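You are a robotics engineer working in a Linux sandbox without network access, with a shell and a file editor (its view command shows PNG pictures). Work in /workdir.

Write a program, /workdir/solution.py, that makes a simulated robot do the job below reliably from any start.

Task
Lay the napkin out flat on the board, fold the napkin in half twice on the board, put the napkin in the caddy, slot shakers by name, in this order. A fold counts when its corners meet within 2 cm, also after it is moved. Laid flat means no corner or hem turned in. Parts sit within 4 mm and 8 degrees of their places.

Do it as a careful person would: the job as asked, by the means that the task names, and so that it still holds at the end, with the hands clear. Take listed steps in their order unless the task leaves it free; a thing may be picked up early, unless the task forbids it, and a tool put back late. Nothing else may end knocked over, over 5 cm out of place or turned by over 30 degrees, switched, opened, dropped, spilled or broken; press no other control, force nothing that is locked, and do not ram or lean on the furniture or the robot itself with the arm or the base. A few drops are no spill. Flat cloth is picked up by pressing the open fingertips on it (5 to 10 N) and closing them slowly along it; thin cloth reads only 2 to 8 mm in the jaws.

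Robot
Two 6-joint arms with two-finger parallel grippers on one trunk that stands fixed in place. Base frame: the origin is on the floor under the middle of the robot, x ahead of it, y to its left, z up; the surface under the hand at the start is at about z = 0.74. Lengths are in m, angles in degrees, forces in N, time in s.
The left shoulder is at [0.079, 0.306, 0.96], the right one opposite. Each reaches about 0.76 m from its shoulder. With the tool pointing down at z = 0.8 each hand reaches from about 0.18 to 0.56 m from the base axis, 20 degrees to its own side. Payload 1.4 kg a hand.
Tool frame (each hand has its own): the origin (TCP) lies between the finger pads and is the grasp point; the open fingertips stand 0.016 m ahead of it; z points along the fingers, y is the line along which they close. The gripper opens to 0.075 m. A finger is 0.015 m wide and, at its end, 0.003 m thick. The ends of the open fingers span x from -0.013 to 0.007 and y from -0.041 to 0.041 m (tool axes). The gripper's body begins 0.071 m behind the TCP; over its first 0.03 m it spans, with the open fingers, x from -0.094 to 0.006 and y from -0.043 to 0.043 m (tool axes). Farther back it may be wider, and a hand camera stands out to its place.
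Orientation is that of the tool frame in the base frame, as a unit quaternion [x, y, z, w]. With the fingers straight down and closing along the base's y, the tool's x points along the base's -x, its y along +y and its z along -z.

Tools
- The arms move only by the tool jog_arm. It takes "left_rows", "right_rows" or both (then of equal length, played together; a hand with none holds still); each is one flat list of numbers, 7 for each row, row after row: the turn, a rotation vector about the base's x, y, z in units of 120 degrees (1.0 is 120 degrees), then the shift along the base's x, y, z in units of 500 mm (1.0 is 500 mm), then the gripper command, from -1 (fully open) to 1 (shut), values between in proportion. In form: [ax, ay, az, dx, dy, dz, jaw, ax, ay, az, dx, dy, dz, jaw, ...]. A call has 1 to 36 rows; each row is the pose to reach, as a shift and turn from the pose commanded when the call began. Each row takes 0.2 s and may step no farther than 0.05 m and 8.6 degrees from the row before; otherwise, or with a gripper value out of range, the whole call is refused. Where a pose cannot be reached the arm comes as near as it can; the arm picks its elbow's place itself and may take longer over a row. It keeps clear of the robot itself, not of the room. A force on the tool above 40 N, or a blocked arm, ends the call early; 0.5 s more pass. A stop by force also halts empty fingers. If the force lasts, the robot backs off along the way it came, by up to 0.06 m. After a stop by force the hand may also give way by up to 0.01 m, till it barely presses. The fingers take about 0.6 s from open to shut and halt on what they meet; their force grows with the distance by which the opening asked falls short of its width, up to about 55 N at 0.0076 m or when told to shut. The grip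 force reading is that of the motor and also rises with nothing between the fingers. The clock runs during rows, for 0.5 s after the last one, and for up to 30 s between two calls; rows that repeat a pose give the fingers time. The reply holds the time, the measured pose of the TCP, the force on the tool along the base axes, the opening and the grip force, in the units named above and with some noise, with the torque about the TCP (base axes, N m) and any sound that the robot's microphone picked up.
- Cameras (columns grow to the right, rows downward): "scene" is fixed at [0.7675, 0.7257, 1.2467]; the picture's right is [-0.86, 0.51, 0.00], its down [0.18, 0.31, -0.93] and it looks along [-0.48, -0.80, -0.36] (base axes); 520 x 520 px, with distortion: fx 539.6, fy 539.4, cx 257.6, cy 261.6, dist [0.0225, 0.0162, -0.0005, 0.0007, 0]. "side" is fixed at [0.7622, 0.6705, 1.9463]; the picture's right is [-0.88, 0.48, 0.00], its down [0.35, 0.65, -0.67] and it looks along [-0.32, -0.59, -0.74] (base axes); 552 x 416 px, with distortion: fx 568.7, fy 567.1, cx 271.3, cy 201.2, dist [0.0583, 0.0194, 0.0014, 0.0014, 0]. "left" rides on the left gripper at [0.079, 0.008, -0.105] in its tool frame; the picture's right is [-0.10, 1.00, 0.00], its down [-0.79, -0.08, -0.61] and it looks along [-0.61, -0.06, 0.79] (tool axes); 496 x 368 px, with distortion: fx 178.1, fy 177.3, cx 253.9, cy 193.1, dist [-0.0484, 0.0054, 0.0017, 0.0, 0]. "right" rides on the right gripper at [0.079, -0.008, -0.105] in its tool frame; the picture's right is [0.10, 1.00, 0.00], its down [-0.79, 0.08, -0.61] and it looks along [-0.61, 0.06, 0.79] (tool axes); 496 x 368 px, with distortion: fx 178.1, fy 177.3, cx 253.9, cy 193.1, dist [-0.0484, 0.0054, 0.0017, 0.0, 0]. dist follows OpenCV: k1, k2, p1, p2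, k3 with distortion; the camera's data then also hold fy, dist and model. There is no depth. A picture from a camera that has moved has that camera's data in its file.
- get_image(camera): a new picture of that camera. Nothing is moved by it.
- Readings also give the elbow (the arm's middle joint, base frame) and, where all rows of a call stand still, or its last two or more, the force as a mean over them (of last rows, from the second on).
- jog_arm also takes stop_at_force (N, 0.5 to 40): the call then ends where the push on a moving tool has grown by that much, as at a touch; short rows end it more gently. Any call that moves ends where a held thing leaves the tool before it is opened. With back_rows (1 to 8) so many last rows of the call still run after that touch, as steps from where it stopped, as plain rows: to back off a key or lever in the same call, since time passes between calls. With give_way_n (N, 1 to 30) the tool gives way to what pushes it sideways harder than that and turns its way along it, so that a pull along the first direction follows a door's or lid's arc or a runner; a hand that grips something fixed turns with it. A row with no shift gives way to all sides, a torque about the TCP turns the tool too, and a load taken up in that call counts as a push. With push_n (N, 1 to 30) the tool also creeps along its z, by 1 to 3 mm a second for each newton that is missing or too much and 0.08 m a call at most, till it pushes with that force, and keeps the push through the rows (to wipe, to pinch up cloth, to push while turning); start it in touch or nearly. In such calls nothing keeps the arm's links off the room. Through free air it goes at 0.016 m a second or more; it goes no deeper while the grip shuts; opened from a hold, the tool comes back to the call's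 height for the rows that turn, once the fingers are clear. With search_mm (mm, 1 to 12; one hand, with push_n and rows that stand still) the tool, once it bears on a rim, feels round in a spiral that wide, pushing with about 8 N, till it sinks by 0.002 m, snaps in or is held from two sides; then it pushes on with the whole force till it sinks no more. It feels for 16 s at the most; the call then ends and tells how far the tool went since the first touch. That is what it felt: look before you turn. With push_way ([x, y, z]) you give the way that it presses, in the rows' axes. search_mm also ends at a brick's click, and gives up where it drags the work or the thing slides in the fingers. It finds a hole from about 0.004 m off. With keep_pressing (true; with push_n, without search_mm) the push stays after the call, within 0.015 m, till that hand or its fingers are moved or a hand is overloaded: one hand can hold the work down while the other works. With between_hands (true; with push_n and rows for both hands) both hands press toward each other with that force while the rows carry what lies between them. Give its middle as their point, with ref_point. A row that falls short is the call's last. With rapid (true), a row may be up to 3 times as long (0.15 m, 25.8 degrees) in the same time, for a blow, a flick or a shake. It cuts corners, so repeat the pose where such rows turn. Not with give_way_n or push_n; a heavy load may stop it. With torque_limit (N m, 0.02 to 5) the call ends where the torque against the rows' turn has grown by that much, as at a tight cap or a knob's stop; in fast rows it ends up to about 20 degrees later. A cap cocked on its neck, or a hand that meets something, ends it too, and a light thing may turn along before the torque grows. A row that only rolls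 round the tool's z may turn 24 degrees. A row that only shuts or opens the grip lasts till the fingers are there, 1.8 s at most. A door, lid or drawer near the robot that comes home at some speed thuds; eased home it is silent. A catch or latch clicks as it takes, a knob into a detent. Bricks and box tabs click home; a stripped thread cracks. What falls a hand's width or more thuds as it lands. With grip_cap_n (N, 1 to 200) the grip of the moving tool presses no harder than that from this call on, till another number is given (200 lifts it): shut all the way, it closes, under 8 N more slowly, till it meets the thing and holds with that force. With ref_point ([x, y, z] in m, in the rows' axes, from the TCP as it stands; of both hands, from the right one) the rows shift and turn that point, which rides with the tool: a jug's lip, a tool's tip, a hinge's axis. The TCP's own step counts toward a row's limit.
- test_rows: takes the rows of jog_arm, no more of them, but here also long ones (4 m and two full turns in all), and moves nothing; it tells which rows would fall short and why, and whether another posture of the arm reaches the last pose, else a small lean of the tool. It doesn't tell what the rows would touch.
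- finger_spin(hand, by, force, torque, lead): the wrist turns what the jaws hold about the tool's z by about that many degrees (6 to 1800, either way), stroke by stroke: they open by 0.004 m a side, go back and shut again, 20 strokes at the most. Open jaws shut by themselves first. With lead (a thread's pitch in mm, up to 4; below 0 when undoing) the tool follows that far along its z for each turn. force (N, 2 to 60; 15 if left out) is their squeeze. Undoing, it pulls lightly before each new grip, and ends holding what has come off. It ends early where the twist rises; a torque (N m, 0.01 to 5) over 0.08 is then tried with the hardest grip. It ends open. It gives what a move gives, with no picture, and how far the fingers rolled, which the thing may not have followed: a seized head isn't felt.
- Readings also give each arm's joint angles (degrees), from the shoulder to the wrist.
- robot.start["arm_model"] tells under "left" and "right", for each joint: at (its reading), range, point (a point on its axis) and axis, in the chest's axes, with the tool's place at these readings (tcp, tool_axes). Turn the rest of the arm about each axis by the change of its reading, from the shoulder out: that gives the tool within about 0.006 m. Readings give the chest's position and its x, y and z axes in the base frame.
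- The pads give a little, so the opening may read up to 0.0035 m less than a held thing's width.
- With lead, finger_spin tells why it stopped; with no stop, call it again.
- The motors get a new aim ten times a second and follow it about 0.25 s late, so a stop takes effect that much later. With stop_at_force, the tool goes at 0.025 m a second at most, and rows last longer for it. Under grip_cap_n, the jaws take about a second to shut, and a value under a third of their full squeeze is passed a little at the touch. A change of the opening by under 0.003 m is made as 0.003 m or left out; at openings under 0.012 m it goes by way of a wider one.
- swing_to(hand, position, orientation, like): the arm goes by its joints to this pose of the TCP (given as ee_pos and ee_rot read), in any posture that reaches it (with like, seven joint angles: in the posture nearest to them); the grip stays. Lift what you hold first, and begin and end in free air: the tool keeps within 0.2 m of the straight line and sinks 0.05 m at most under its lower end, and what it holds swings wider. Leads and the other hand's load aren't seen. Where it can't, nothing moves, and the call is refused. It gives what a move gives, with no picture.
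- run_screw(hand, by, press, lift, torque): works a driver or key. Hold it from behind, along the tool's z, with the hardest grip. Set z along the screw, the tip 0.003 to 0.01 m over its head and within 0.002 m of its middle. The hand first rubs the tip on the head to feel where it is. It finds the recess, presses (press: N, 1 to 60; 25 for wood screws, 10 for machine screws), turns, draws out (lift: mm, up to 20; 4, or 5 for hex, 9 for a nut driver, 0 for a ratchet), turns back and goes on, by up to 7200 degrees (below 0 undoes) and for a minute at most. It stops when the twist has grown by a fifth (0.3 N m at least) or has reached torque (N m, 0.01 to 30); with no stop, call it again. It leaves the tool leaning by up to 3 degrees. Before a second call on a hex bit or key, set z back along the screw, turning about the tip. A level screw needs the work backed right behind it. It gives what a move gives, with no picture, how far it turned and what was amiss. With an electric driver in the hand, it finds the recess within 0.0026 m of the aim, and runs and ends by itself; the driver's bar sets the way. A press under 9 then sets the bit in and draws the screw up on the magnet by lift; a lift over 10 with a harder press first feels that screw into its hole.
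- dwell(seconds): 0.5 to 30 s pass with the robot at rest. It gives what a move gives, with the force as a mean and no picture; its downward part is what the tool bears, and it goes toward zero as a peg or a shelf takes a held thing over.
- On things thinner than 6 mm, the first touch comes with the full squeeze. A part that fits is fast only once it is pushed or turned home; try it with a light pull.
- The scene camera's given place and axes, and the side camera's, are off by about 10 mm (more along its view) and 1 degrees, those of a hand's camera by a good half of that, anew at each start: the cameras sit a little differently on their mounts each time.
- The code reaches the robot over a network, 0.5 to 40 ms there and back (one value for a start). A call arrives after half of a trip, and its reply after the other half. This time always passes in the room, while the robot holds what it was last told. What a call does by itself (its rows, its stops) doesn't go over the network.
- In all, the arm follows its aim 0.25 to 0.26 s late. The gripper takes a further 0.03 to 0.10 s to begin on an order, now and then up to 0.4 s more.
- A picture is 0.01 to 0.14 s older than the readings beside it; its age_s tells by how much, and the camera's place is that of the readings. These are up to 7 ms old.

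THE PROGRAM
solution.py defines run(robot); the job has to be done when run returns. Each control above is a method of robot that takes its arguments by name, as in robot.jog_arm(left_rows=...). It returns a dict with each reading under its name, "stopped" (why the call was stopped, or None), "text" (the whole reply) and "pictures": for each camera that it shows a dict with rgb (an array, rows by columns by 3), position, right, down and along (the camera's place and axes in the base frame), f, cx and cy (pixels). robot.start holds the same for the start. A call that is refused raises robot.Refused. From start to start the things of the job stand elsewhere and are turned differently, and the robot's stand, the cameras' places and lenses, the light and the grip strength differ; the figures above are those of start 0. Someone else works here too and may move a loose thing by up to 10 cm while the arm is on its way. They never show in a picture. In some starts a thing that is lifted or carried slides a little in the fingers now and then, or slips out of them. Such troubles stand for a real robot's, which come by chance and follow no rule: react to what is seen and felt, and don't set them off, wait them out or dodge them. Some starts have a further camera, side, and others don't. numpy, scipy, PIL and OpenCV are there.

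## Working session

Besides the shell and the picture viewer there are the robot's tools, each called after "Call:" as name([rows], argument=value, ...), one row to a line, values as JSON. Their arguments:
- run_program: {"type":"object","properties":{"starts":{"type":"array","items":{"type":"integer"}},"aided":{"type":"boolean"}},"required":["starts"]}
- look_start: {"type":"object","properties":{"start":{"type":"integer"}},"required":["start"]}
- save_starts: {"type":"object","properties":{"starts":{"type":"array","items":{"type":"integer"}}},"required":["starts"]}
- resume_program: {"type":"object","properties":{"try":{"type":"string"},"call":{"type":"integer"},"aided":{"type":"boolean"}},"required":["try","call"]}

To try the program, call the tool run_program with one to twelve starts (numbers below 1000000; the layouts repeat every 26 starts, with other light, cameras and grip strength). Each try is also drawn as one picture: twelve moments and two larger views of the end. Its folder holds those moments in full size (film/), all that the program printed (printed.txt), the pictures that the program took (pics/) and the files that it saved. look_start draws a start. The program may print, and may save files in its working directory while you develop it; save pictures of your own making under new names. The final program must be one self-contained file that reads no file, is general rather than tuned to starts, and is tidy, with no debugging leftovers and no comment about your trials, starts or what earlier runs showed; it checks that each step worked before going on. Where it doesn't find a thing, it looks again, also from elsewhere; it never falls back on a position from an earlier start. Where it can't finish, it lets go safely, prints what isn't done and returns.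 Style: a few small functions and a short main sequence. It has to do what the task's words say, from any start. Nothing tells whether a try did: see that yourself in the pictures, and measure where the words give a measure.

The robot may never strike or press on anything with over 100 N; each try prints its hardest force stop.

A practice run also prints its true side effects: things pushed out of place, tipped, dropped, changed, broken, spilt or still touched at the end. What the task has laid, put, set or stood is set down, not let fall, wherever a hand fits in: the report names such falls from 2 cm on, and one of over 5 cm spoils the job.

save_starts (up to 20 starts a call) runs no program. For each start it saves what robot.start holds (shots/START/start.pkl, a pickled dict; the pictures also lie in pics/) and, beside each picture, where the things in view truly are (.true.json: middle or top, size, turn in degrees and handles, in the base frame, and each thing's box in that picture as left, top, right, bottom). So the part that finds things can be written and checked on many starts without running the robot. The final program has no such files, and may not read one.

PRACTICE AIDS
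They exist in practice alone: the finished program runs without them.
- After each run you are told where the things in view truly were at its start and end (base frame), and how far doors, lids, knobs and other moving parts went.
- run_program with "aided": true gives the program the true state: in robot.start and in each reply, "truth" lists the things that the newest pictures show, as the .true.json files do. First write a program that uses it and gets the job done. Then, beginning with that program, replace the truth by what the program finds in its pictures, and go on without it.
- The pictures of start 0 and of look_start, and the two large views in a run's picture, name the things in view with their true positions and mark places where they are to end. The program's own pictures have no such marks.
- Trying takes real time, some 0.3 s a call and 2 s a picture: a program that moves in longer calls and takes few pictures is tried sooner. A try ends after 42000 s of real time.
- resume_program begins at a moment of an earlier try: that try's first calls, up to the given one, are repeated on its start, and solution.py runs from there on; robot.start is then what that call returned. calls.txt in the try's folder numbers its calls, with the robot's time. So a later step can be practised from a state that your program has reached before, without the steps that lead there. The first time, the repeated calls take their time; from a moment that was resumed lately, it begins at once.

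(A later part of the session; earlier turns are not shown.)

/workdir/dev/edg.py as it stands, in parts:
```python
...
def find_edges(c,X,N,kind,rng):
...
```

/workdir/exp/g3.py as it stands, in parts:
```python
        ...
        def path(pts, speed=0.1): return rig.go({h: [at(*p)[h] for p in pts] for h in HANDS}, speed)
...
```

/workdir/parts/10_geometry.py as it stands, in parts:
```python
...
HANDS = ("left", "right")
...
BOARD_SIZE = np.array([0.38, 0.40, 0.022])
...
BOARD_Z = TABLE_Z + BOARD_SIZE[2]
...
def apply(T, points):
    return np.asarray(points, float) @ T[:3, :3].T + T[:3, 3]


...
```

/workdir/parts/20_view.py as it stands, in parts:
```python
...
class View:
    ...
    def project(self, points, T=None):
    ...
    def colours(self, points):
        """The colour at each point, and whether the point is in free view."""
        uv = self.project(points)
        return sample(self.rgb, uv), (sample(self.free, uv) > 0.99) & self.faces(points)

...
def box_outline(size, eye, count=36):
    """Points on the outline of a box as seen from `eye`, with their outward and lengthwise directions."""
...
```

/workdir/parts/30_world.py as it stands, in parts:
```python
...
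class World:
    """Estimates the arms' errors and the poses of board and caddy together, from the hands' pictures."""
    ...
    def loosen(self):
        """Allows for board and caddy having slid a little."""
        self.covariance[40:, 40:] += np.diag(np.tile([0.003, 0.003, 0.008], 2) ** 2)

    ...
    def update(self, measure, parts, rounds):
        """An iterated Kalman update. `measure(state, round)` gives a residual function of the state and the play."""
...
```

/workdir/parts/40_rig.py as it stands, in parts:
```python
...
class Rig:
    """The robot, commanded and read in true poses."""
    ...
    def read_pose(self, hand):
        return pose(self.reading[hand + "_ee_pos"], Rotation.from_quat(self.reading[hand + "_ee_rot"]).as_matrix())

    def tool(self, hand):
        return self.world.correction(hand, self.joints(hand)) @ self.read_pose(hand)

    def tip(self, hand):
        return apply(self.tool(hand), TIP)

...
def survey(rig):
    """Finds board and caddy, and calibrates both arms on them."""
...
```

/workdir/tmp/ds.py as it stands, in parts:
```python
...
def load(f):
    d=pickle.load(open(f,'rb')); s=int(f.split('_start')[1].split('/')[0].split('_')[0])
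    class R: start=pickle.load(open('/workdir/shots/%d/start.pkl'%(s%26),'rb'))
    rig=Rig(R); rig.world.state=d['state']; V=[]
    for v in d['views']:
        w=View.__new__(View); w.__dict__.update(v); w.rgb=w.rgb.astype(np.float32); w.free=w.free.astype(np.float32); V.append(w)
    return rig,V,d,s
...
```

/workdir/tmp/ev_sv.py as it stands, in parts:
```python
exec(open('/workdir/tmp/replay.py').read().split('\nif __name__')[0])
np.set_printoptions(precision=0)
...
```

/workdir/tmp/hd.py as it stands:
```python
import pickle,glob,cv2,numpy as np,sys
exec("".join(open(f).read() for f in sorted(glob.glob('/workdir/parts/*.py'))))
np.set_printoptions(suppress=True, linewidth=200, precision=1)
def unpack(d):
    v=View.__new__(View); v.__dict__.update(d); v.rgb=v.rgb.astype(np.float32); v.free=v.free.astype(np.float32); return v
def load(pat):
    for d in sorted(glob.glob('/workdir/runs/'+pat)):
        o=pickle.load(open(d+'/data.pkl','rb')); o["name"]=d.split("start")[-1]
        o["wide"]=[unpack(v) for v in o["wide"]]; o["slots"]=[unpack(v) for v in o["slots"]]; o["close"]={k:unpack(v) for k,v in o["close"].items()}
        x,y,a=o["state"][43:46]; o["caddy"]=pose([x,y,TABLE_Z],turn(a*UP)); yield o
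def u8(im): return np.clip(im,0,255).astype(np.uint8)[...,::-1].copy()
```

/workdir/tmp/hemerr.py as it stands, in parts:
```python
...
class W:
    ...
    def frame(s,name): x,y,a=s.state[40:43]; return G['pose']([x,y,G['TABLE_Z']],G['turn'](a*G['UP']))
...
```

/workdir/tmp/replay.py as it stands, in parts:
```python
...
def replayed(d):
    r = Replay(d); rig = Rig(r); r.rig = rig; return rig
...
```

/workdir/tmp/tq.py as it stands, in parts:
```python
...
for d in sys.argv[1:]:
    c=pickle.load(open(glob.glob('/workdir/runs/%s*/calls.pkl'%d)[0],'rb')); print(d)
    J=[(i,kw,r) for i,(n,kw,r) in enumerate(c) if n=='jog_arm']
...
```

View /workdir/tmp/m.png

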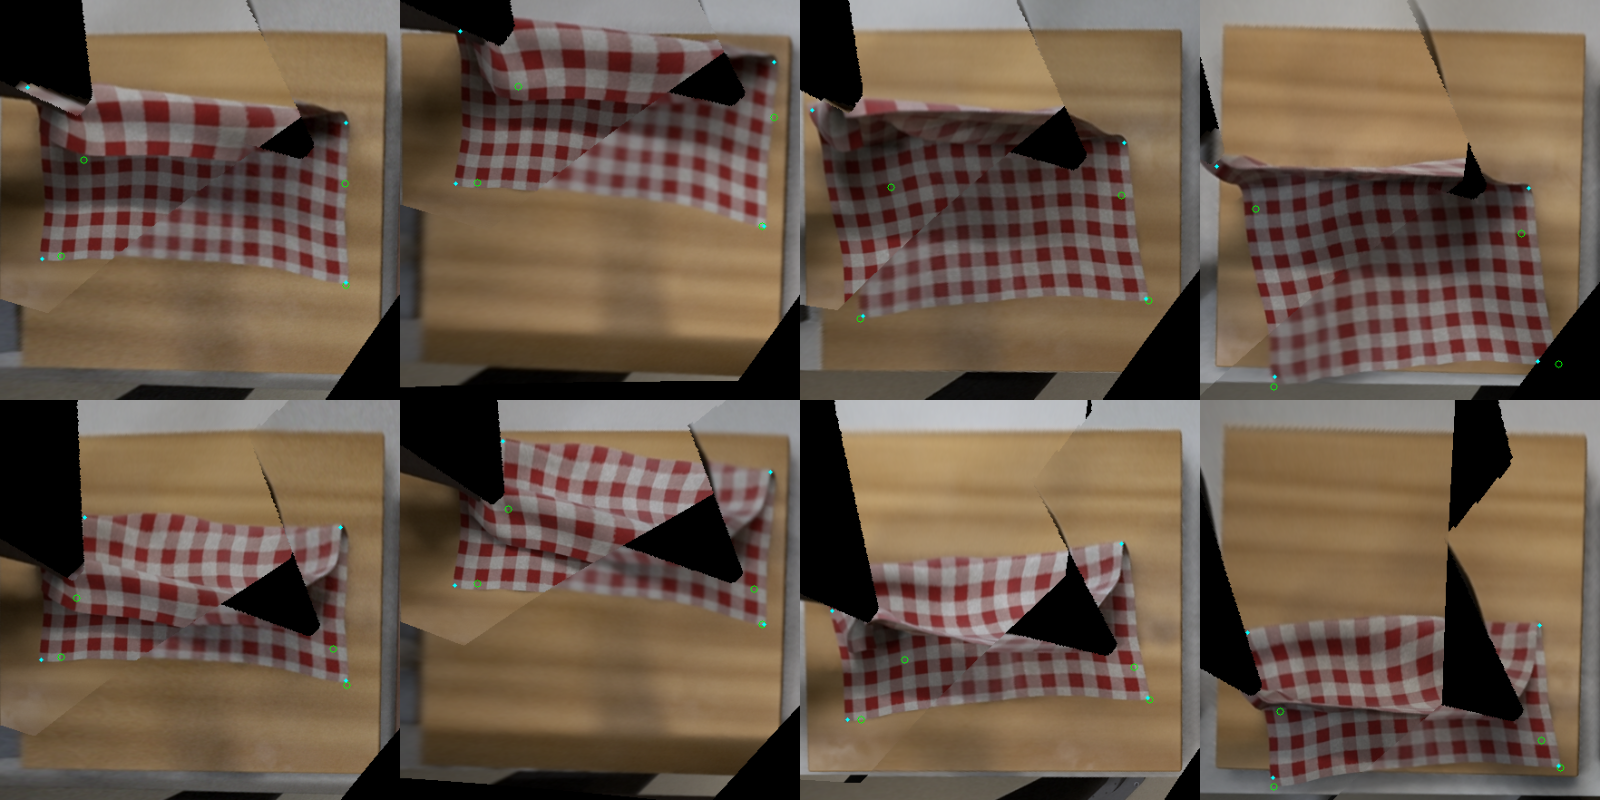

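```bash
cd /workdir; sed -n 60,213p parts/20_view.py; cat > tmp/reg.py <<'E'
import sys,glob,pickle,re,numpy as np,cv2
src=''.join(open(f).read() for f in sorted(glob.glob('/workdir/parts/*.py')))
G={}; exec(src,G)
ims=[]
for d in sys.argv[1].split(','):
    row=[]
    for f in sorted(glob.glob('/workdir/runs/%s/k*_first_fold.pkl'%d))[-2:]:
        k=pickle.load(open(f,'rb')); v=k['views'][0]
        w=G['View'].__new__(G['View']); w.__dict__.update(v,rgb=v['rgb'].astype(np.float32),free=v['free'].astype(np.float32))
        im=np.clip(w.rgb,0,255).astype(np.uint8)[...,::-1].copy()
        for nm,sl,size in (('board',slice(40,43),G['BOARD_SIZE']),('caddy',slice(43,46),G['CADDY_SIZE'])):
            x,y,a=k['state'][sl]; T=G['pose']([x,y,G['TABLE_Z']],G['turn'](a*G['UP']))
            P,o,al=G['box_outline'](size,G['apply'](np.linalg.inv(T),w.place))
            found,uv,n=G['find_edges'](w,G['apply'](T,P),o@T[:3,:3].T,al@T[:3,:3].T,G['is_'+nm],3)
            for u in w.project(G['apply'](T,P)):
                if np.abs(u).max()<2000: cv2.circle(im,(int(u[0]),int(u[1])),1,(255,0,0),-1)
            for u in uv: cv2.circle(im,(int(u[0]),int(u[1])),2,(0,255,0),1)
        print(d,{a:b for a,b in v.items() if a=='edge_counts'})
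        row.append(im)
    ims.append(np.vstack(row))
cv2.imwrite('/workdir/tmp/m.png',np.hstack(ims))
E
python3 tmp/reg.py 120_start3224,120_start3228,122_start3289
```

```text
        r = np.minimum(x * x + y * y, 5)
        scale = 1 + r * (k1 + r * (k2 + r * k3))
        bent = [x * scale + 2 * p1 * x * y + p2 * (r + 2 * x * x), y * scale + p1 * (r + 2 * y * y) + 2 * p2 * x * y]
        return np.stack(bent, -1) * self.focal + self.centre

    def rays(self, uv):
        flat = ((np.asarray(uv, float) - self.centre) / self.focal).reshape(-1, 1, 2)
        flat = cv2.undistortPointsIter(flat, np.eye(3), self.dist, None, None, (3, 30, 1e-9)).reshape(-1, 2)
        return np.c_[flat, np.ones(len(flat))] @ self.pose[:3, :3].T

    def on_plane(self, uv, z):
        rays = self.rays(uv)
        return self.place + rays * ((z - self.place[2]) / rays[:, 2:])

    def colours(self, points):
        """The colour at each point, and whether the point is in free view."""
        uv = self.project(points)
        return sample(self.rgb, uv), (sample(self.free, uv) > 0.99) & self.faces(points)

    def faces(self, points):
        """Whether the points lie in front of the camera and clear of the robot's platform."""
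        rays = np.asarray(points) - self.place
        passing = self.place[0] + rays[..., 0] * np.clip((PLATFORM_EDGE[2] - self.place[2]) / rays[..., 2], 0, 1)
        return (rays @ self.pose[:3, 2] > 0.03) & (passing > PLATFORM_EDGE[0])

    def hide(self, points, margin=3):
        """Marks the hull of these points as covered."""
        hull = cv2.convexHull(np.clip(self.project(points), -2000, 2000).astype(np.int32))
        cv2.fillConvexPoly(self.free, hull, 0)
        cv2.polylines(self.free, [hull], True, 0, 2 * margin)

    def hide_gripper(self, tool, opening, margin=3):
        for side in (-1, 1):
            inner = opening / 2
            tip = [[x, side * (inner + y), 0.016] for x in (-0.013, 0.006) for y in (0, 0.003)]
            root = [[x, side * (inner + y), -0.071] for x in (-0.094, 0.006) for y in (0, 0.024)]
            self.hide(apply(tool, tip + root), margin)
        body = [[x, y, z] for x in (-0.094, 0.006) for y in (-0.05, 0.05) for z in (-0.066, -0.13)]
        self.hide(apply(tool, body), margin)


class Grid:
    """A level raster on which pictures are laid out as seen from above; rows run along x, columns along y."""

    def __init__(self, middle, size, step):
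        self.step = step
        self.origin = np.asarray(middle[:2]) - np.asarray(size[:2]) / 2
        self.shape = tuple(np.round(np.asarray(size[:2]) / step).astype(int) + 1)
        self.xy = self.place(np.stack(np.indices(self.shape), -1))

    def place(self, cell):
        return self.origin + np.asarray(cell) * self.step

    def cell(self, xy):
        return (np.asarray(xy)[..., :2] - self.origin) / self.step

    def picture(self, view, z):
        return view.colours(np.dstack([self.xy, np.full(self.shape, z)]))

    def peak(self, score):
        return self.place(np.unravel_index(np.argmax(score), self.shape))


def white_of(view):
    """The colour cast of a camera, taken from the pale table top."""
    rgb, seen = Grid((0.5, 0), (0.5, 1.6), 0.01).picture(view, TABLE_Z)
    value, red, yellow = tones(rgb)
    rgb = rgb[seen & (value < 250) & (np.abs(red - 0.05) < 0.2) & (np.abs(yellow - 0.08) < 0.25)]
    if len(rgb) < 20:
        return np.ones(3, np.float32)
    rgb = rgb[rgb[:, 1] >= np.percentile(rgb[:, 1], 60)]
    return np.median(rgb / rgb[:, 1:2], axis=0).astype(np.float32)


def find_checks(views):
    """The rough middle of the napkin: the place where red and white squares lie thickest together."""
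    grid, score = Grid((0.45, 0), (0.8, 1.6), 0.004), 0
    for view in views:
        rgb, seen = grid.picture(view, BOARD_Z + 0.01)
        red, white = (ndimage.uniform_filter(1.0 * (seen & test(rgb)), 8) for test in (is_check, is_table))
        score = score + ndimage.gaussian_filter(red * white, 14)
    return grid.peak(score) if score.max() > 0.02 else None


def find_rectangle(views, belongs, size, near, within):
    """The rough middle of a rectangle of this size and colour that has other colours around it."""
    grid = Grid(near, size[:2] + 2 * within + 0.06, 0.005)
    evidence = np.zeros(grid.shape)
    for view in views:
        rgb, seen = grid.picture(view, BOARD_Z)
        cloth = ndimage.uniform_filter(1.0 * is_check(rgb), 9) * (belongs is is_board) > 0.1
        known = is_table(rgb) | is_board(rgb) | is_caddy(rgb)
        steepness = unit(view.place - at_height(near, BOARD_Z))[2]
        evidence += seen * steepness ** 2 * np.where(belongs(rgb) | cloth, 1.0, -1.0 * known)

    def total(extra):
        window = np.round((size[:2] + extra) / grid.step).astype(int)
        return ndimage.uniform_filter(evidence, window, mode="constant") * window.prod()

    score = total(0) - 2 * (total(0.06) - total(0))
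    score[np.linalg.norm(grid.xy - near, axis=-1) > within] = 0
    return grid.peak(score) if score.max() > 0.1 * size[:2].prod() / grid.step ** 2 else None


def box_outline(size, eye, count=36):
    """Points on the outline of a box as seen from `eye`, with their outward and lengthwise directions."""
    rows = []
    for axis, sign in ((0, 1), (0, -1), (1, 1), (1, -1)):
        out, along = sign * np.eye(3)[axis], np.eye(3)[1 - axis]
        middle = out * size[axis] / 2
        middle = middle + UP * (0 if (eye - middle) @ out > 0 else size[2])
        rows += [(middle + s * size[1 - axis] * along, out, along) for s in np.linspace(-0.47, 0.47, count)]
    return np.moveaxis(np.array(rows), 1, 0)


def find_edges(view, points, outward, along, belongs, reach):
    """Seeks the step from a thing's colour to the table's across each outline point."""
    uv = view.project(points)
    tangent = unit(view.project(points + 1e-3 * along) - uv)
    normal = tangent[:, ::-1] * [-1, 1]
    normal *= np.sign(((view.project(points + 1e-3 * outward) - uv) * normal).sum(1))[:, None]
    steps = np.arange(-reach - 4, reach + 4.1, 0.5)
    line = uv[:, None] + steps[:, None] * normal[:, None]
    rgb = sum(sample(view.rgb, line + k * tangent[:, None]) for k in (-1.5, 0, 1.5)) / 3
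    free = sample(view.free, line) > 0.99
    signal = rgb @ ([1, 1, -2] if belongs is is_board else [0, -1, 0])
    drop = -ndimage.gaussian_filter1d(signal, 1.8, axis=1, order=1)
    fits = np.roll(belongs(rgb) & free, 5, 1) & np.roll(is_table(rgb) & free, -5, 1)
    fits &= (drop > 1.5) & (drop >= np.roll(drop, 1, 1)) & (drop >= np.roll(drop, -1, 1))
    fits[:, :8] = fits[:, -8:] = False
    found = fits.any(1) & view.faces(points + 0.005 * outward)
    best = np.where(fits, drop, 0).argmax(1)[found]
    before, peak, after = (drop[found, best + k] for k in (-1, 0, 1))
    offset = steps[best] + 0.25 * (before - after) / (before - 2 * peak + after - 1e-9)
    return found, uv[found] + offset[:, None] * normal[found], normal[found]


def find_fingertip(brightness, near):
    """The point of the dark finger that stands near this pixel."""
    left, top = np.round(near).astype(int) - [30, 28]
    patch = cv2.GaussianBlur(brightness, (0, 0), 0.6)[top:top + 70, left:left + 60]
    patch = cv2.resize(patch, None, fx=4, fy=4, interpolation=cv2.INTER_CUBIC)
    dark, behind = np.percentile(patch, 4), np.median(patch[:110])
    for _ in range(2):
        labels, count = ndimage.label(patch < (dark + behind) / 2)
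        feet = np.bincount(labels[-1], minlength=count + 1)[1:]
        if not feet.any():
            return None
        rows, columns = np.nonzero(labels == 1 + feet.argmax())
        row, column = rows.min(), columns[rows < rows.min() + 8].mean()
        if row < 16 or not 12 < column < 228:
            return None
        behind = np.median(patch[row - 14:row - 8, int(column) - 12:int(column) + 12])
    return np.array([left + column / 4 - 0.375, top + row / 4 - 0.5]) if behind > dark + 40 else None
120_start3224 {'edge_counts': {'board': (np.int64(29), np.int64(56)), 'caddy': (np.int64(0), np.int64(0))}}
120_start3224 {'edge_counts': {'board': (np.int64(25), np.int64(45)), 'caddy': (np.int64(0), np.int64(0))}}
120_start3228 {'edge_counts': {'board': (np.int64(9), np.int64(46)), 'caddy': (np.int64(0), np.int64(0))}}
120_start3228 {'edge_counts': {'board': (np.int64(24), np.int64(44)), 'caddy': (np.int64(0), np.int64(0))}}
122_start3289 {'edge_counts': {'board': (np.int64(31), np.int64(54)), 'caddy': (np.int64(0), np.int64(0))}}
122_start3289 {'edge_counts': {'board': (np.int64(31), np.int64(48)), 'caddy': (np.int64(0), np.int64(0))}}
```

View /workdir/tmp/m.png

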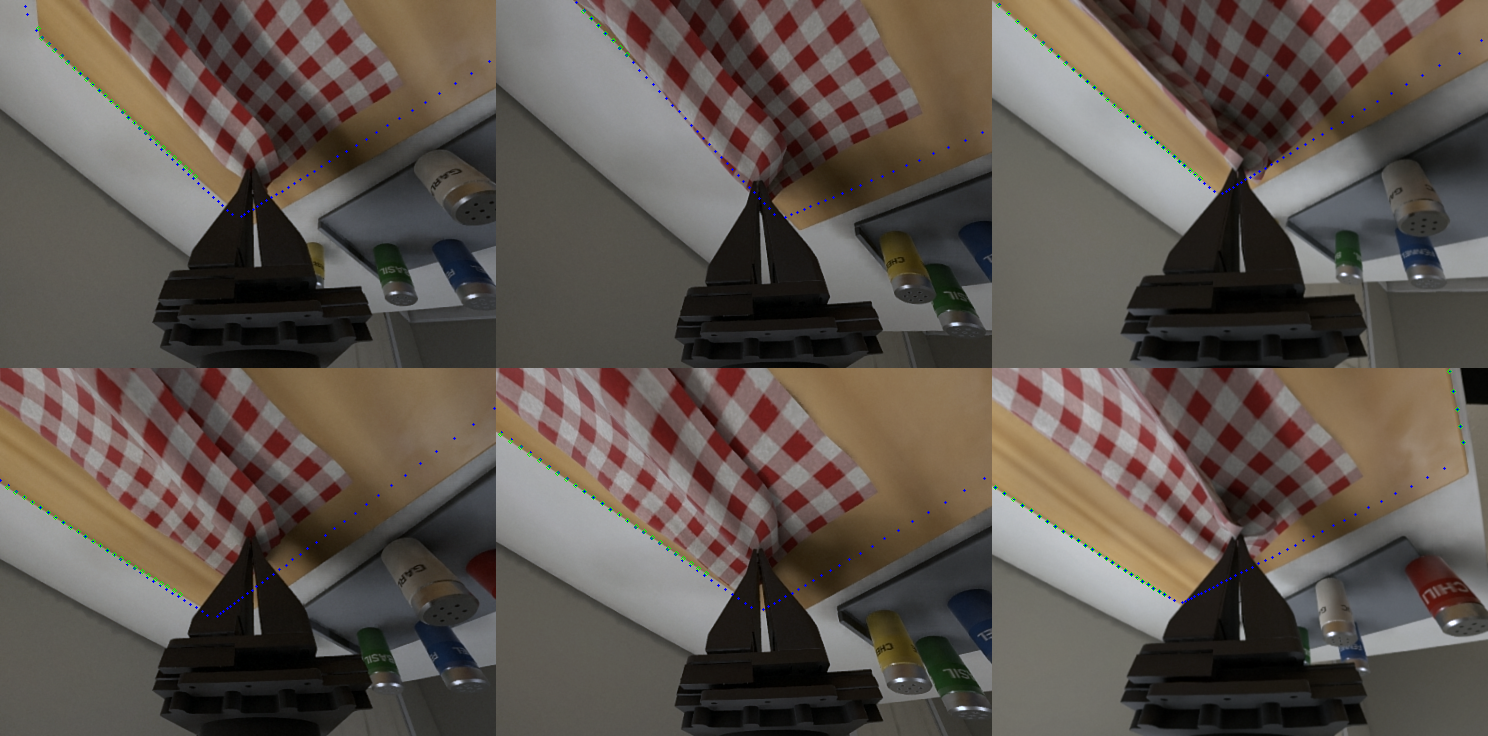

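```bash
cd /workdir; cat tmp/replay.py; sed -n 95,146p parts/10_geometry.py; ls runs/122_start3289/pics | head -8; ls runs/122_start3289/pics | wc -l; grep -h "few edges" runs/122_*/log.txt | wc -l; grep -c "few edges" runs/122_*/log.txt
```

```text
exec(open('/workdir/tmp/sv.py').read().split('if __name__')[0])
import re
class Replay:
    """Plays back the replies of a recorded try."""
    def __init__(s, d):
        s.d = '/workdir/runs/' + d; s.calls = pickle.load(open(s.d + '/calls.pkl', 'rb')); s.n = 0
        k = int(d.split('start')[-1]); s.start = dict(pickle.load(open('/workdir/shots/%d/start.pkl' % (k % 26), 'rb')))
        s.start["pictures"] = {n: pic(s.d + '/pics/000_%s.png' % n) for n in ("scene", "right", "left", "side") if os.path.exists(s.d + '/pics/000_%s.png' % n)}
        cp = sorted(glob.glob(s.d + '/cp*.pkl'))
        if cp: s.start = dict(pickle.load(open(cp[0], "rb"))[3].get("start") or s.start, pictures=s.start["pictures"])
    def next(s, name):
        while s.calls[s.n][0] != name: s.n += 1
        s.n += 1; return s.calls[s.n - 1][2]
    def jog_arm(s, **k):
        return s.next("jog_arm") if s.calls[s.n][0] == "jog_arm" else s.last()
    def last(s): return [c[2] for c in s.calls[:s.n] if c[0] == "jog_arm"][-1]
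    def get_image(s, camera):
        while not (s.calls[s.n][0] == "get_image" and s.calls[s.n][1]["camera"] == camera): s.n += 1
        s.n += 1; s.rig.reading = s.last()
        k = sum(c[0] == "get_image" and c[1]["camera"] == camera for c in s.calls[:s.n])
        return dict(pictures={camera: pic(sorted(glob.glob(s.d + '/pics/*_%s.png' % camera))[k])})
import os
def replayed(d):
    r = Replay(d); rig = Rig(r); r.rig = rig; return rig
if __name__ == "__main__":
    np.set_printoptions(precision=3); rows = []
    _reg = World.register
    def reg(self, hand, view, q, rough=False):
        c = _reg(self, hand, view, q, rough); print("  ", hand, rough, self.state[40:], {k: tuple(map(int, v)) for k, v in c.items()})
        im = u8(view.rgb * (0.5 + 0.5 * view.free[..., None]))
        for name, (size, belongs) in self.BOXES.items():
            T = self.frame(name); p, o, a = box_outline(size, apply(np.linalg.inv(T), view.place))
            for u in view.project(apply(T, p)): cv2.circle(im, tuple(int(x) for x in np.clip(u, -999, 999)), 1, (0, 255, 0), -1)
            for u in find_edges(view, apply(T, p), o @ T[:3, :3].T, a @ T[:3, :3].T, belongs, 3)[1]: cv2.circle(im, tuple(int(x) for x in u), 2, (0, 0, 255), -1)
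        ims.append(im); return c
    World.register = reg
    _pr = place_roughly
    def place_roughly(rig, views): r = _pr(rig, views); print("   rough", r, rig.world.state[40:]); return r
    for d in sys.argv[1:]:
        ims = []; rig = replayed(d); print(d); survey(rig); rows += [np.hstack(ims[:3]), np.hstack(ims[3:6])]
    cv2.imwrite('/workdir/tmp/m.png', cv2.resize(np.vstack(rows), None, fx=.8, fy=.8))
    R = yawed(heading) @ turn([0, -np.radians(tilt), 0]) @ np.diag([-1.0, 1.0, -1.0])
    return pose(point - R @ held, R)


class Arm:
    """The kinematics of one arm, with the errors by which it differs from its readings."""

    JOINTS = [0, 1, 3, 4, 5, 6]
    # Spread of: joint offsets, sag of three joints, shift and lean of the base, shift and turn of the camera.
    ERROR_SPREAD = np.r_[np.radians([1, 1, 1, 2, 2, 2.5]), [0.02, 0.02, 0.05], [0.006] * 3, [0.008, 0.015],
                         [0.006, 0.006, 0.015], [0.012] * 3]

    def __init__(self, model, chest):
        self.home = np.radians(model["at"])[self.JOINTS]
        self.limits = np.radians(model["range"])[self.JOINTS]
        self.limits[2, 0] = np.radians(33)          # a straighter elbow makes the arm unsteady
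        self.points = np.array(model["point"])[self.JOINTS] + chest
        self.axes = unit(np.array(model["axis"])[self.JOINTS])
        self.tool = pose(np.add(model["tcp"], chest), Rotation.from_matrix(np.transpose(model["tool_axes"])).as_matrix())
        self.base = self.points[0]

    def chain(self, q):
        T, points, axes = np.eye(4), [], []
        for point, axis, angle in zip(self.points, self.axes, q - self.home):
            points.append(apply(T, point))
            axes.append(T[:3, :3] @ axis)
            R = turn(axis * angle)
            T = T @ pose(point - R @ point, R)
        return T @ self.tool, np.array(points), np.array(axes)

    def correction(self, q, errors):
        """The transform from the tool's pose as read to its true pose."""
        read, points, axes = self.chain(q)
        lever = ((points[5] + 0.05 * read[:3, 2] - points[1:4]) * np.cross(axes[1:4], UP)).sum(1)
        true = self.chain(q + errors[:6] + np.r_[0, errors[6:9] * lever, 0, 0])[0]
        R = turn([errors[12], errors[13], 0])
        return pose(self.base - R @ self.base + errors[9:12], R) @ true @ np.linalg.inv(read)

    def solve(self, target, margin=0.03):
        """Joint angles for a pose, and by how far (m) they miss it."""
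        offset = target[:3, 3] - self.base
        q = np.array([np.arctan2(offset[1], offset[0]) * self.axes[0, 2], 0.4, 1.4, 1.0, 1.57, 0.0])
        for _ in range(30):
            T, points, axes = self.chain(q)
            error = np.r_[target[:3, 3] - T[:3, 3], 0.2 * rotvec_of(target[:3, :3] @ T[:3, :3].T)]
            jacobian = np.vstack([np.cross(axes, T[:3, 3] - points).T, 0.2 * axes.T])
            step = np.linalg.solve(jacobian.T @ jacobian + 2e-4 * np.eye(6), jacobian.T @ error)
            moved = np.clip(q + step * min(1, 0.6 / (np.abs(step).max() + 1e-9)), *(self.limits + [margin, -margin]).T)
            if np.abs(moved - q).max() < 1e-3:
                break
            q = moved
        return q, np.linalg.norm(error)
000_left.json
000_left.png
000_right.json
000_right.png
000_scene.json
000_scene.png
000_side.json
000_side.png
156
54
runs/122_start3276/log.txt:13
runs/122_start3277/log.txt:3
runs/122_start3278/log.txt:5
runs/122_start3279/log.txt:0
runs/122_start3282/log.txt:8
runs/122_start3283/log.txt:2
runs/122_start3285/log.txt:2
runs/122_start3287/log.txt:4
runs/122_start3289/log.txt:3
runs/122_start3290/log.txt:1
runs/122_start3295/log.txt:9
runs/122_start3298/log.txt:4
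```

```bash
cd /workdir; head -30 tmp/sv.py; cat > tmp/rp2.py <<'E'
exec(open('/workdir/tmp/replay.py').read().split('if __name__')[0])
np.set_printoptions(precision=1,suppress=True,linewidth=200)
def sides(rig,view,reach):
    T=rig.world.frame("board"); P,o,a=box_outline(BOARD_SIZE,apply(np.linalg.inv(T),view.place))
    f,uv,n=find_edges(view,apply(T,P),o@T[:3,:3].T,a@T[:3,:3].T,is_board,reach); vis=view.colours(apply(T,P))[1]
    off=np.zeros(len(P)); off[f]=((uv-view.project(apply(T,P))[f])*n).sum(1)
    return ' '.join('%s %2d/%2d %+5.1f'%(nm,f[k*36:k*36+36].sum(),vis[k*36:k*36+36].sum(),np.median(off[k*36:k*36+36][f[k*36:k*36+36]]) if f[k*36:k*36+36].any() else 0) for k,nm in enumerate('FNLR'))
d=sys.argv[1]; rig=replayed(d); r=rig.robot; only=sys.argv[2]
_look=Rig.look
def look(self,hand,rough=False):
    v=_look(self,hand,rough)
    if hand[0] in only: print(r.n,hand[0],'tip',(self.tip(hand)*1000).round(),'tilt %2d'%np.degrees(np.arccos(-self.tool(hand)[2,2])),'corr',((self.tool(hand)-self.read_pose(hand))[:3,3]*1000).round(),'|',sides(self,v,25))
    return v
Rig.look=look
survey(rig); last=r.n
while True:
    nxt=[c for c in r.calls[r.n:] if c[0]=='get_image' and c[1]['camera'] in HANDS]
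    if not nxt or r.n>int(sys.argv[3]): break
    hand=nxt[0][1]['camera']; 
    if r.n-last>6: rig.world.loosen(); last=r.n
    rig.look(hand)
E
time python3 tmp/rp2.py 122_start3289 l 330
```

```text
exec(open('/workdir/tmp/hd.py').read())
import json
def pic(f):
    d=json.load(open(f[:-4]+'.json')); d['rgb']=cv2.imread(f)[...,::-1]; return d
def first_views(d):
    P={f.split('_')[-1][:-4]:pic(f) for f in sorted(glob.glob(d+'/pics/000_*.png'))}
    W={n:white_of(View(p)) for n,p in P.items()}
    def v(n,p): x=View(p); x.rgb/=W[n]; return x
    f=sorted(glob.glob(d+'/pics/*.png'))[len(P)]; n=f.split('_')[-1][:-4]
    return {k:v(k,p) for k,p in P.items()}, v(n,pic(f)), n
if __name__=="__main__":
    np.set_printoptions(precision=3); ims=[]
    for d in sys.argv[1:]:
        V,h,n=first_views('/workdir/runs/'+d); order=list(pickle.load(open('/workdir/shots/2/start.pkl','rb'))["pictures"]); print(order,n)
        for tag,views in (("start",list(V.values())),("hand+first",[h,V[order[0]]]),("hand",[h]),("scene",[V["scene"]])):
            c=find_checks(views); b=None if c is None else find_rectangle(views,is_board,BOARD_SIZE,c,0.15); print(d,tag,c,b)
        g=Grid((0.5,0.05),(0.7,0.9),0.002); row=[]
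        for v in (h,V["scene"]):
            rgb,seen=g.picture(v,BOARD_Z); row+=[u8(rgb*seen[...,None])[::-1,::-1], u8(np.dstack([is_check(rgb),is_board(rgb),is_table(rgb)])*255.*seen[...,None])[::-1,::-1]]
        ims.append(np.hstack(row))
    cv2.imwrite('/workdir/tmp/m.png',cv2.resize(np.vstack(ims),None,fx=.7,fy=.7))Traceback (most recent call last):
  File "/workdir/tmp/rp2.py", line 1, in <module>
    exec(open('/workdir/tmp/replay.py').read().split('if __name__')[0])
    ~~~~^^^^^^^^^^^^^^^^^^^^^^^^^^^^^^^^^^^^^^^^^^^^^^^^^^^^^^^^^^^^^^^
  File "<string>", line 1
    exec(open('/workdir/tmp/sv.py').read().split('
                                                 ^
SyntaxError: unterminated string literal (detected at line 1)

real	0m0.065s
user	0m0.042s
sys	0m0.013s
```

```bash
cd /workdir; cat tmp/hd.py; sed -i "1s/.*/exec(open('\/workdir\/tmp\/replay.py').read().split('if __name__ ==')[0])/" tmp/rp2.py; time python3 tmp/rp2.py 122_start3289 l 330
```

```text
import pickle,glob,cv2,numpy as np,sys
exec("".join(open(f).read() for f in sorted(glob.glob('/workdir/parts/*.py'))))
np.set_printoptions(suppress=True, linewidth=200, precision=1)
def unpack(d):
    v=View.__new__(View); v.__dict__.update(d); v.rgb=v.rgb.astype(np.float32); v.free=v.free.astype(np.float32); return v
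def load(pat):
    for d in sorted(glob.glob('/workdir/runs/'+pat)):
        o=pickle.load(open(d+'/data.pkl','rb')); o["name"]=d.split("start")[-1]
        o["wide"]=[unpack(v) for v in o["wide"]]; o["slots"]=[unpack(v) for v in o["slots"]]; o["close"]={k:unpack(v) for k,v in o["close"].items()}
        x,y,a=o["state"][43:46]; o["caddy"]=pose([x,y,TABLE_Z],turn(a*UP)); yield o
def u8(im): return np.clip(im,0,255).astype(np.uint8)[...,::-1].copy()
9 l tip [ 320. -164.  993.] tilt 31 corr [ 3. -2.  2.] | F 25/36  +0.0 N 21/22  -0.1 L 23/23  +0.0 R 10/36  +0.5
11 l tip [ 380. -159.  917.] tilt 34 corr [-1. -2.  6.] | F 15/27  -0.0 N 26/26  +0.0 L  7/ 8  +0.0 R  7/33  +0.4
13 l tip [ 319. -282.  911.] tilt 60 corr [-19.  -0.   5.] | F 22/36  +1.6 N  0/ 0  +0.0 L 26/26  +1.1 R 19/19  -0.1
111 l tip [287. -91. 818.] tilt  9 corr [-11.  -1.   4.] | F 14/14  -0.1 N  9/10  +8.1 L 11/11 +16.1 R  0/ 0  +0.0
177 l tip [ 288. -132.  817.] tilt  9 corr [-12.  -1.   4.] | F 15/15  -0.2 N 12/13  +7.9 L 11/13 +12.1 R  0/ 0  +0.0
190 l tip [ 462. -124.  865.] tilt 21 corr [-14.  -4.  10.] | F 31/31  -0.1 N  0/ 0  +0.0 L 21/23 +13.3 R  0/ 0  +0.0
193 l tip [ 385. -142.  825.] tilt 12 corr [-14.  -2.   8.] | F 25/25  -0.1 N  5/ 5  +0.1 L 18/18 +12.8 R  0/ 0  +0.0
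242 l tip [439. -99. 840.] tilt 22 corr [-12.  -2.  10.] | F 20/23  +0.1 N  5/ 9  -0.2 L 21/24  -0.2 R  2/21  -0.0
245 l tip [433. -96. 821.] tilt 22 corr [-11.  -2.  10.] | F 19/23  +0.0 N  0/ 2  +0.0 L 19/25  +0.1 R  2/20  +0.2
real	0m9.404s
user	0m9.372s
sys	0m0.129s
```

```bash
cd /workdir; cat > tmp/rp3.py <<'E'
exec(open('/workdir/tmp/replay.py').read().split('if __name__ ==')[0])
import inspect,time
from multiprocessing import Pool
np.set_printoptions(precision=1,suppress=True,linewidth=200)
def sides(rig,view,reach):
    T=rig.world.frame("board"); P,o,a=box_outline(BOARD_SIZE,apply(np.linalg.inv(T),view.place))
    f,uv,n=find_edges(view,apply(T,P),o@T[:3,:3].T,a@T[:3,:3].T,is_board,reach); vis=view.colours(apply(T,P))[1]
    off=np.zeros(len(P)); off[f]=((uv-view.project(apply(T,P))[f])*n).sum(1)
    return [(nm,f[k*36:k*36+36].sum(),vis[k*36:k*36+36].sum(),np.median(off[k*36:k*36+36][f[k*36:k*36+36]]) if f[k*36:k*36+36].any() else 0) for k,nm in enumerate('FNLR')]
_look=Rig.look; _upd=World.update
def job(a):
    d,rounds=a; out=[]; rig=replayed(d); r=rig.robot; cnt=[0]; tips={}
    World.update=lambda s,m,p,ro:_upd(s,m,p,rounds if ro==(1.5,0.5) else ro)
    def look(self,hand,rough=False):
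        v=_look(self,hand,rough); S=sides(self,v,25); cnt[0]+=1; tips[r.n]=v.tool[:3,3]
        if any(f>=6 and f>0.4*n and abs(o)>3 for _,f,n,o in S): out.append('   %d %s tilt %2d '%(r.n,hand[0],np.degrees(np.arccos(-self.tool(hand)[2,2])))+' '.join('%s %2d/%2d %+5.1f'%s for s in S))
        return v
    Rig.look=look
    try: survey(rig)
    except Exception as e: return d,rounds,['survey '+str(e)],{}
    last=r.n
    while True:
        nxt=[c for c in r.calls[r.n:] if c[0]=='get_image' and c[1]['camera'] in HANDS]
        if not nxt: break
        hand=nxt[0][1]['camera']
        if r.n-last>8: rig.world.loosen(); last=r.n
        try: rig.look(hand)
        except IndexError: break
    return d,rounds,out,tips
ds=[os.path.basename(d) for r in sys.argv[1].split(',') for d in sorted(glob.glob('/workdir/runs/%s*'%r))]
V=eval(sys.argv[2])
with Pool(2) as p: res=p.map(job,[(d,v) for d in ds for v in V],chunksize=1)
for k in range(0,len(res),len(V)):
    for d,v,out,tips in res[k:k+len(V)]:
        base=res[k][3]; diff={n:(tips[n]-base[n])*1000 for n in tips if n in base and np.linalg.norm(tips[n]-base[n])>0.003}
        print(d,v,len(tips),'bad',len(out),'moved',{n:x.round().astype(int).tolist() for n,x in list(diff.items())[:8]})
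        for o in out[:4]: print(o)
E
time OMP_NUM_THREADS=1 python3 tmp/rp3.py 122 '[(1.5,0.5),(4,1.5,0.5)]'
```

```text
122_start3276 (1.5, 0.5) 42 bad 1 moved {}
   140 l tilt 22 F 19/20  +0.1 N  0/18  +0.0 L 11/23  -8.1 R  2/30 +18.7
122_start3276 (4, 1.5, 0.5) 42 bad 0 moved {}
122_start3277 (1.5, 0.5) 48 bad 0 moved {}
122_start3277 (4, 1.5, 0.5) 48 bad 0 moved {}
122_start3278 (1.5, 0.5) 54 bad 0 moved {}
122_start3278 (4, 1.5, 0.5) 54 bad 0 moved {}
122_start3279 (1.5, 0.5) 56 bad 1 moved {}
   203 l tilt  9 F 21/21  -0.4 N 14/17 +14.5 L  9/10  +0.3 R  0/ 0  +0.0
122_start3279 (4, 1.5, 0.5) 56 bad 0 moved {203: [2, -2, -2], 204: [-5, -2, 0]}
122_start3282 (1.5, 0.5) 48 bad 0 moved {}
122_start3282 (4, 1.5, 0.5) 48 bad 0 moved {133: [0, -1, -4], 137: [0, -1, -4], 140: [0, -1, -4], 170: [0, -1, -4], 173: [0, 0, -4]}
122_start3283 (1.5, 0.5) 40 bad 0 moved {}
122_start3283 (4, 1.5, 0.5) 40 bad 0 moved {}
122_start3285 (1.5, 0.5) 48 bad 1 moved {}
   241 r tilt  1 F 36/36  -0.1 N 17/17  -0.1 L 13/17  -0.1 R 28/36  -3.1
122_start3285 (4, 1.5, 0.5) 48 bad 1 moved {}
   241 r tilt  1 F 36/36  -0.1 N 17/17  -0.1 L 12/17  -0.2 R 28/36  -3.1
122_start3287 (1.5, 0.5) 45 bad 0 moved {}
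122_start3287 (4, 1.5, 0.5) 45 bad 0 moved {}
122_start3289 (1.5, 0.5) 57 bad 4 moved {}
   111 l tilt  9 F 14/14  -0.1 N  9/10  +8.1 L 11/11 +16.1 R  0/ 0  +0.0
   177 l tilt  9 F 15/15  -0.2 N 12/13  +7.9 L 11/13 +12.1 R  0/ 0  +0.0
   190 l tilt 21 F 31/31  -0.1 N  0/ 0  +0.0 L 21/23 +13.3 R  0/ 0  +0.0
   193 l tilt 12 F 25/25  -0.1 N  5/ 5  +0.1 L 18/18 +12.8 R  0/ 0  +0.0
122_start3289 (4, 1.5, 0.5) 57 bad 0 moved {13: [-2, -1, -2], 111: [4, -8, -4], 112: [-3, 4, 0], 177: [5, -9, -3], 178: [-3, 3, 0], 190: [0, -7, -2], 191: [-3, 4, 0], 193: [0, -7, 0]}
122_start3290 (1.5, 0.5) 48 bad 0 moved {}
122_start3290 (4, 1.5, 0.5) 48 bad 0 moved {}
122_start3295 (1.5, 0.5) 54 bad 0 moved {}
122_start3295 (4, 1.5, 0.5) 54 bad 0 moved {}
122_start3298 (1.5, 0.5) 40 bad 1 moved {}
   195 r tilt  0 F 36/36  -0.1 N 18/18  -0.0 L 15/17  +0.1 R 16/36  -3.1
122_start3298 (4, 1.5, 0.5) 40 bad 1 moved {}
   195 r tilt  0 F 36/36  -0.1 N 18/18  -0.0 L 15/17  +0.0 R 16/36  -3.1
real	2m31.949s
user	4m45.408s
sys	0m2.081s
```

```bash
cd /workdir; python3 - <<'E'
import glob,cv2,numpy as np,pickle
exec(open('/workdir/tmp/hd.py').read())
ims=[]
for d in ('118_start3199','118_start3205','120_start3231','122_start3285','122_start3276','118_start3200','118_start3204','118_start3207'):
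    f=sorted(glob.glob('runs/%s/k*_strip.pkl'%d))[0]; k=pickle.load(open(f,'rb')); v=unpack(k['views'][0]); u=v.project(k['C'][3]).astype(int)
    a=np.pad(u8(v.rgb),((60,60),(60,60),(0,0)))[u[1]+20:u[1]+100,u[0]+20:u[0]+100]; a=cv2.resize(a,(320,320),interpolation=cv2.INTER_CUBIC)
    for c,col in ((k['C'][3],(0,255,0)),(k['C'][0],(255,0,0))):
        p=(v.project(c)-u+40.5)*4; cv2.circle(a,(int(p[0]),int(p[1])),4,col,1)
    cv2.putText(a,d+' z%d'%(1000*(k['C'][3][2]-BOARD_Z)),(3,14),0,0.5,(0,255,255),1); ims.append(a)
cv2.imwrite('tmp/m.png',np.vstack([np.hstack(ims[:4]),np.hstack(ims[4:])]))
E
```

```text
(no output)
```

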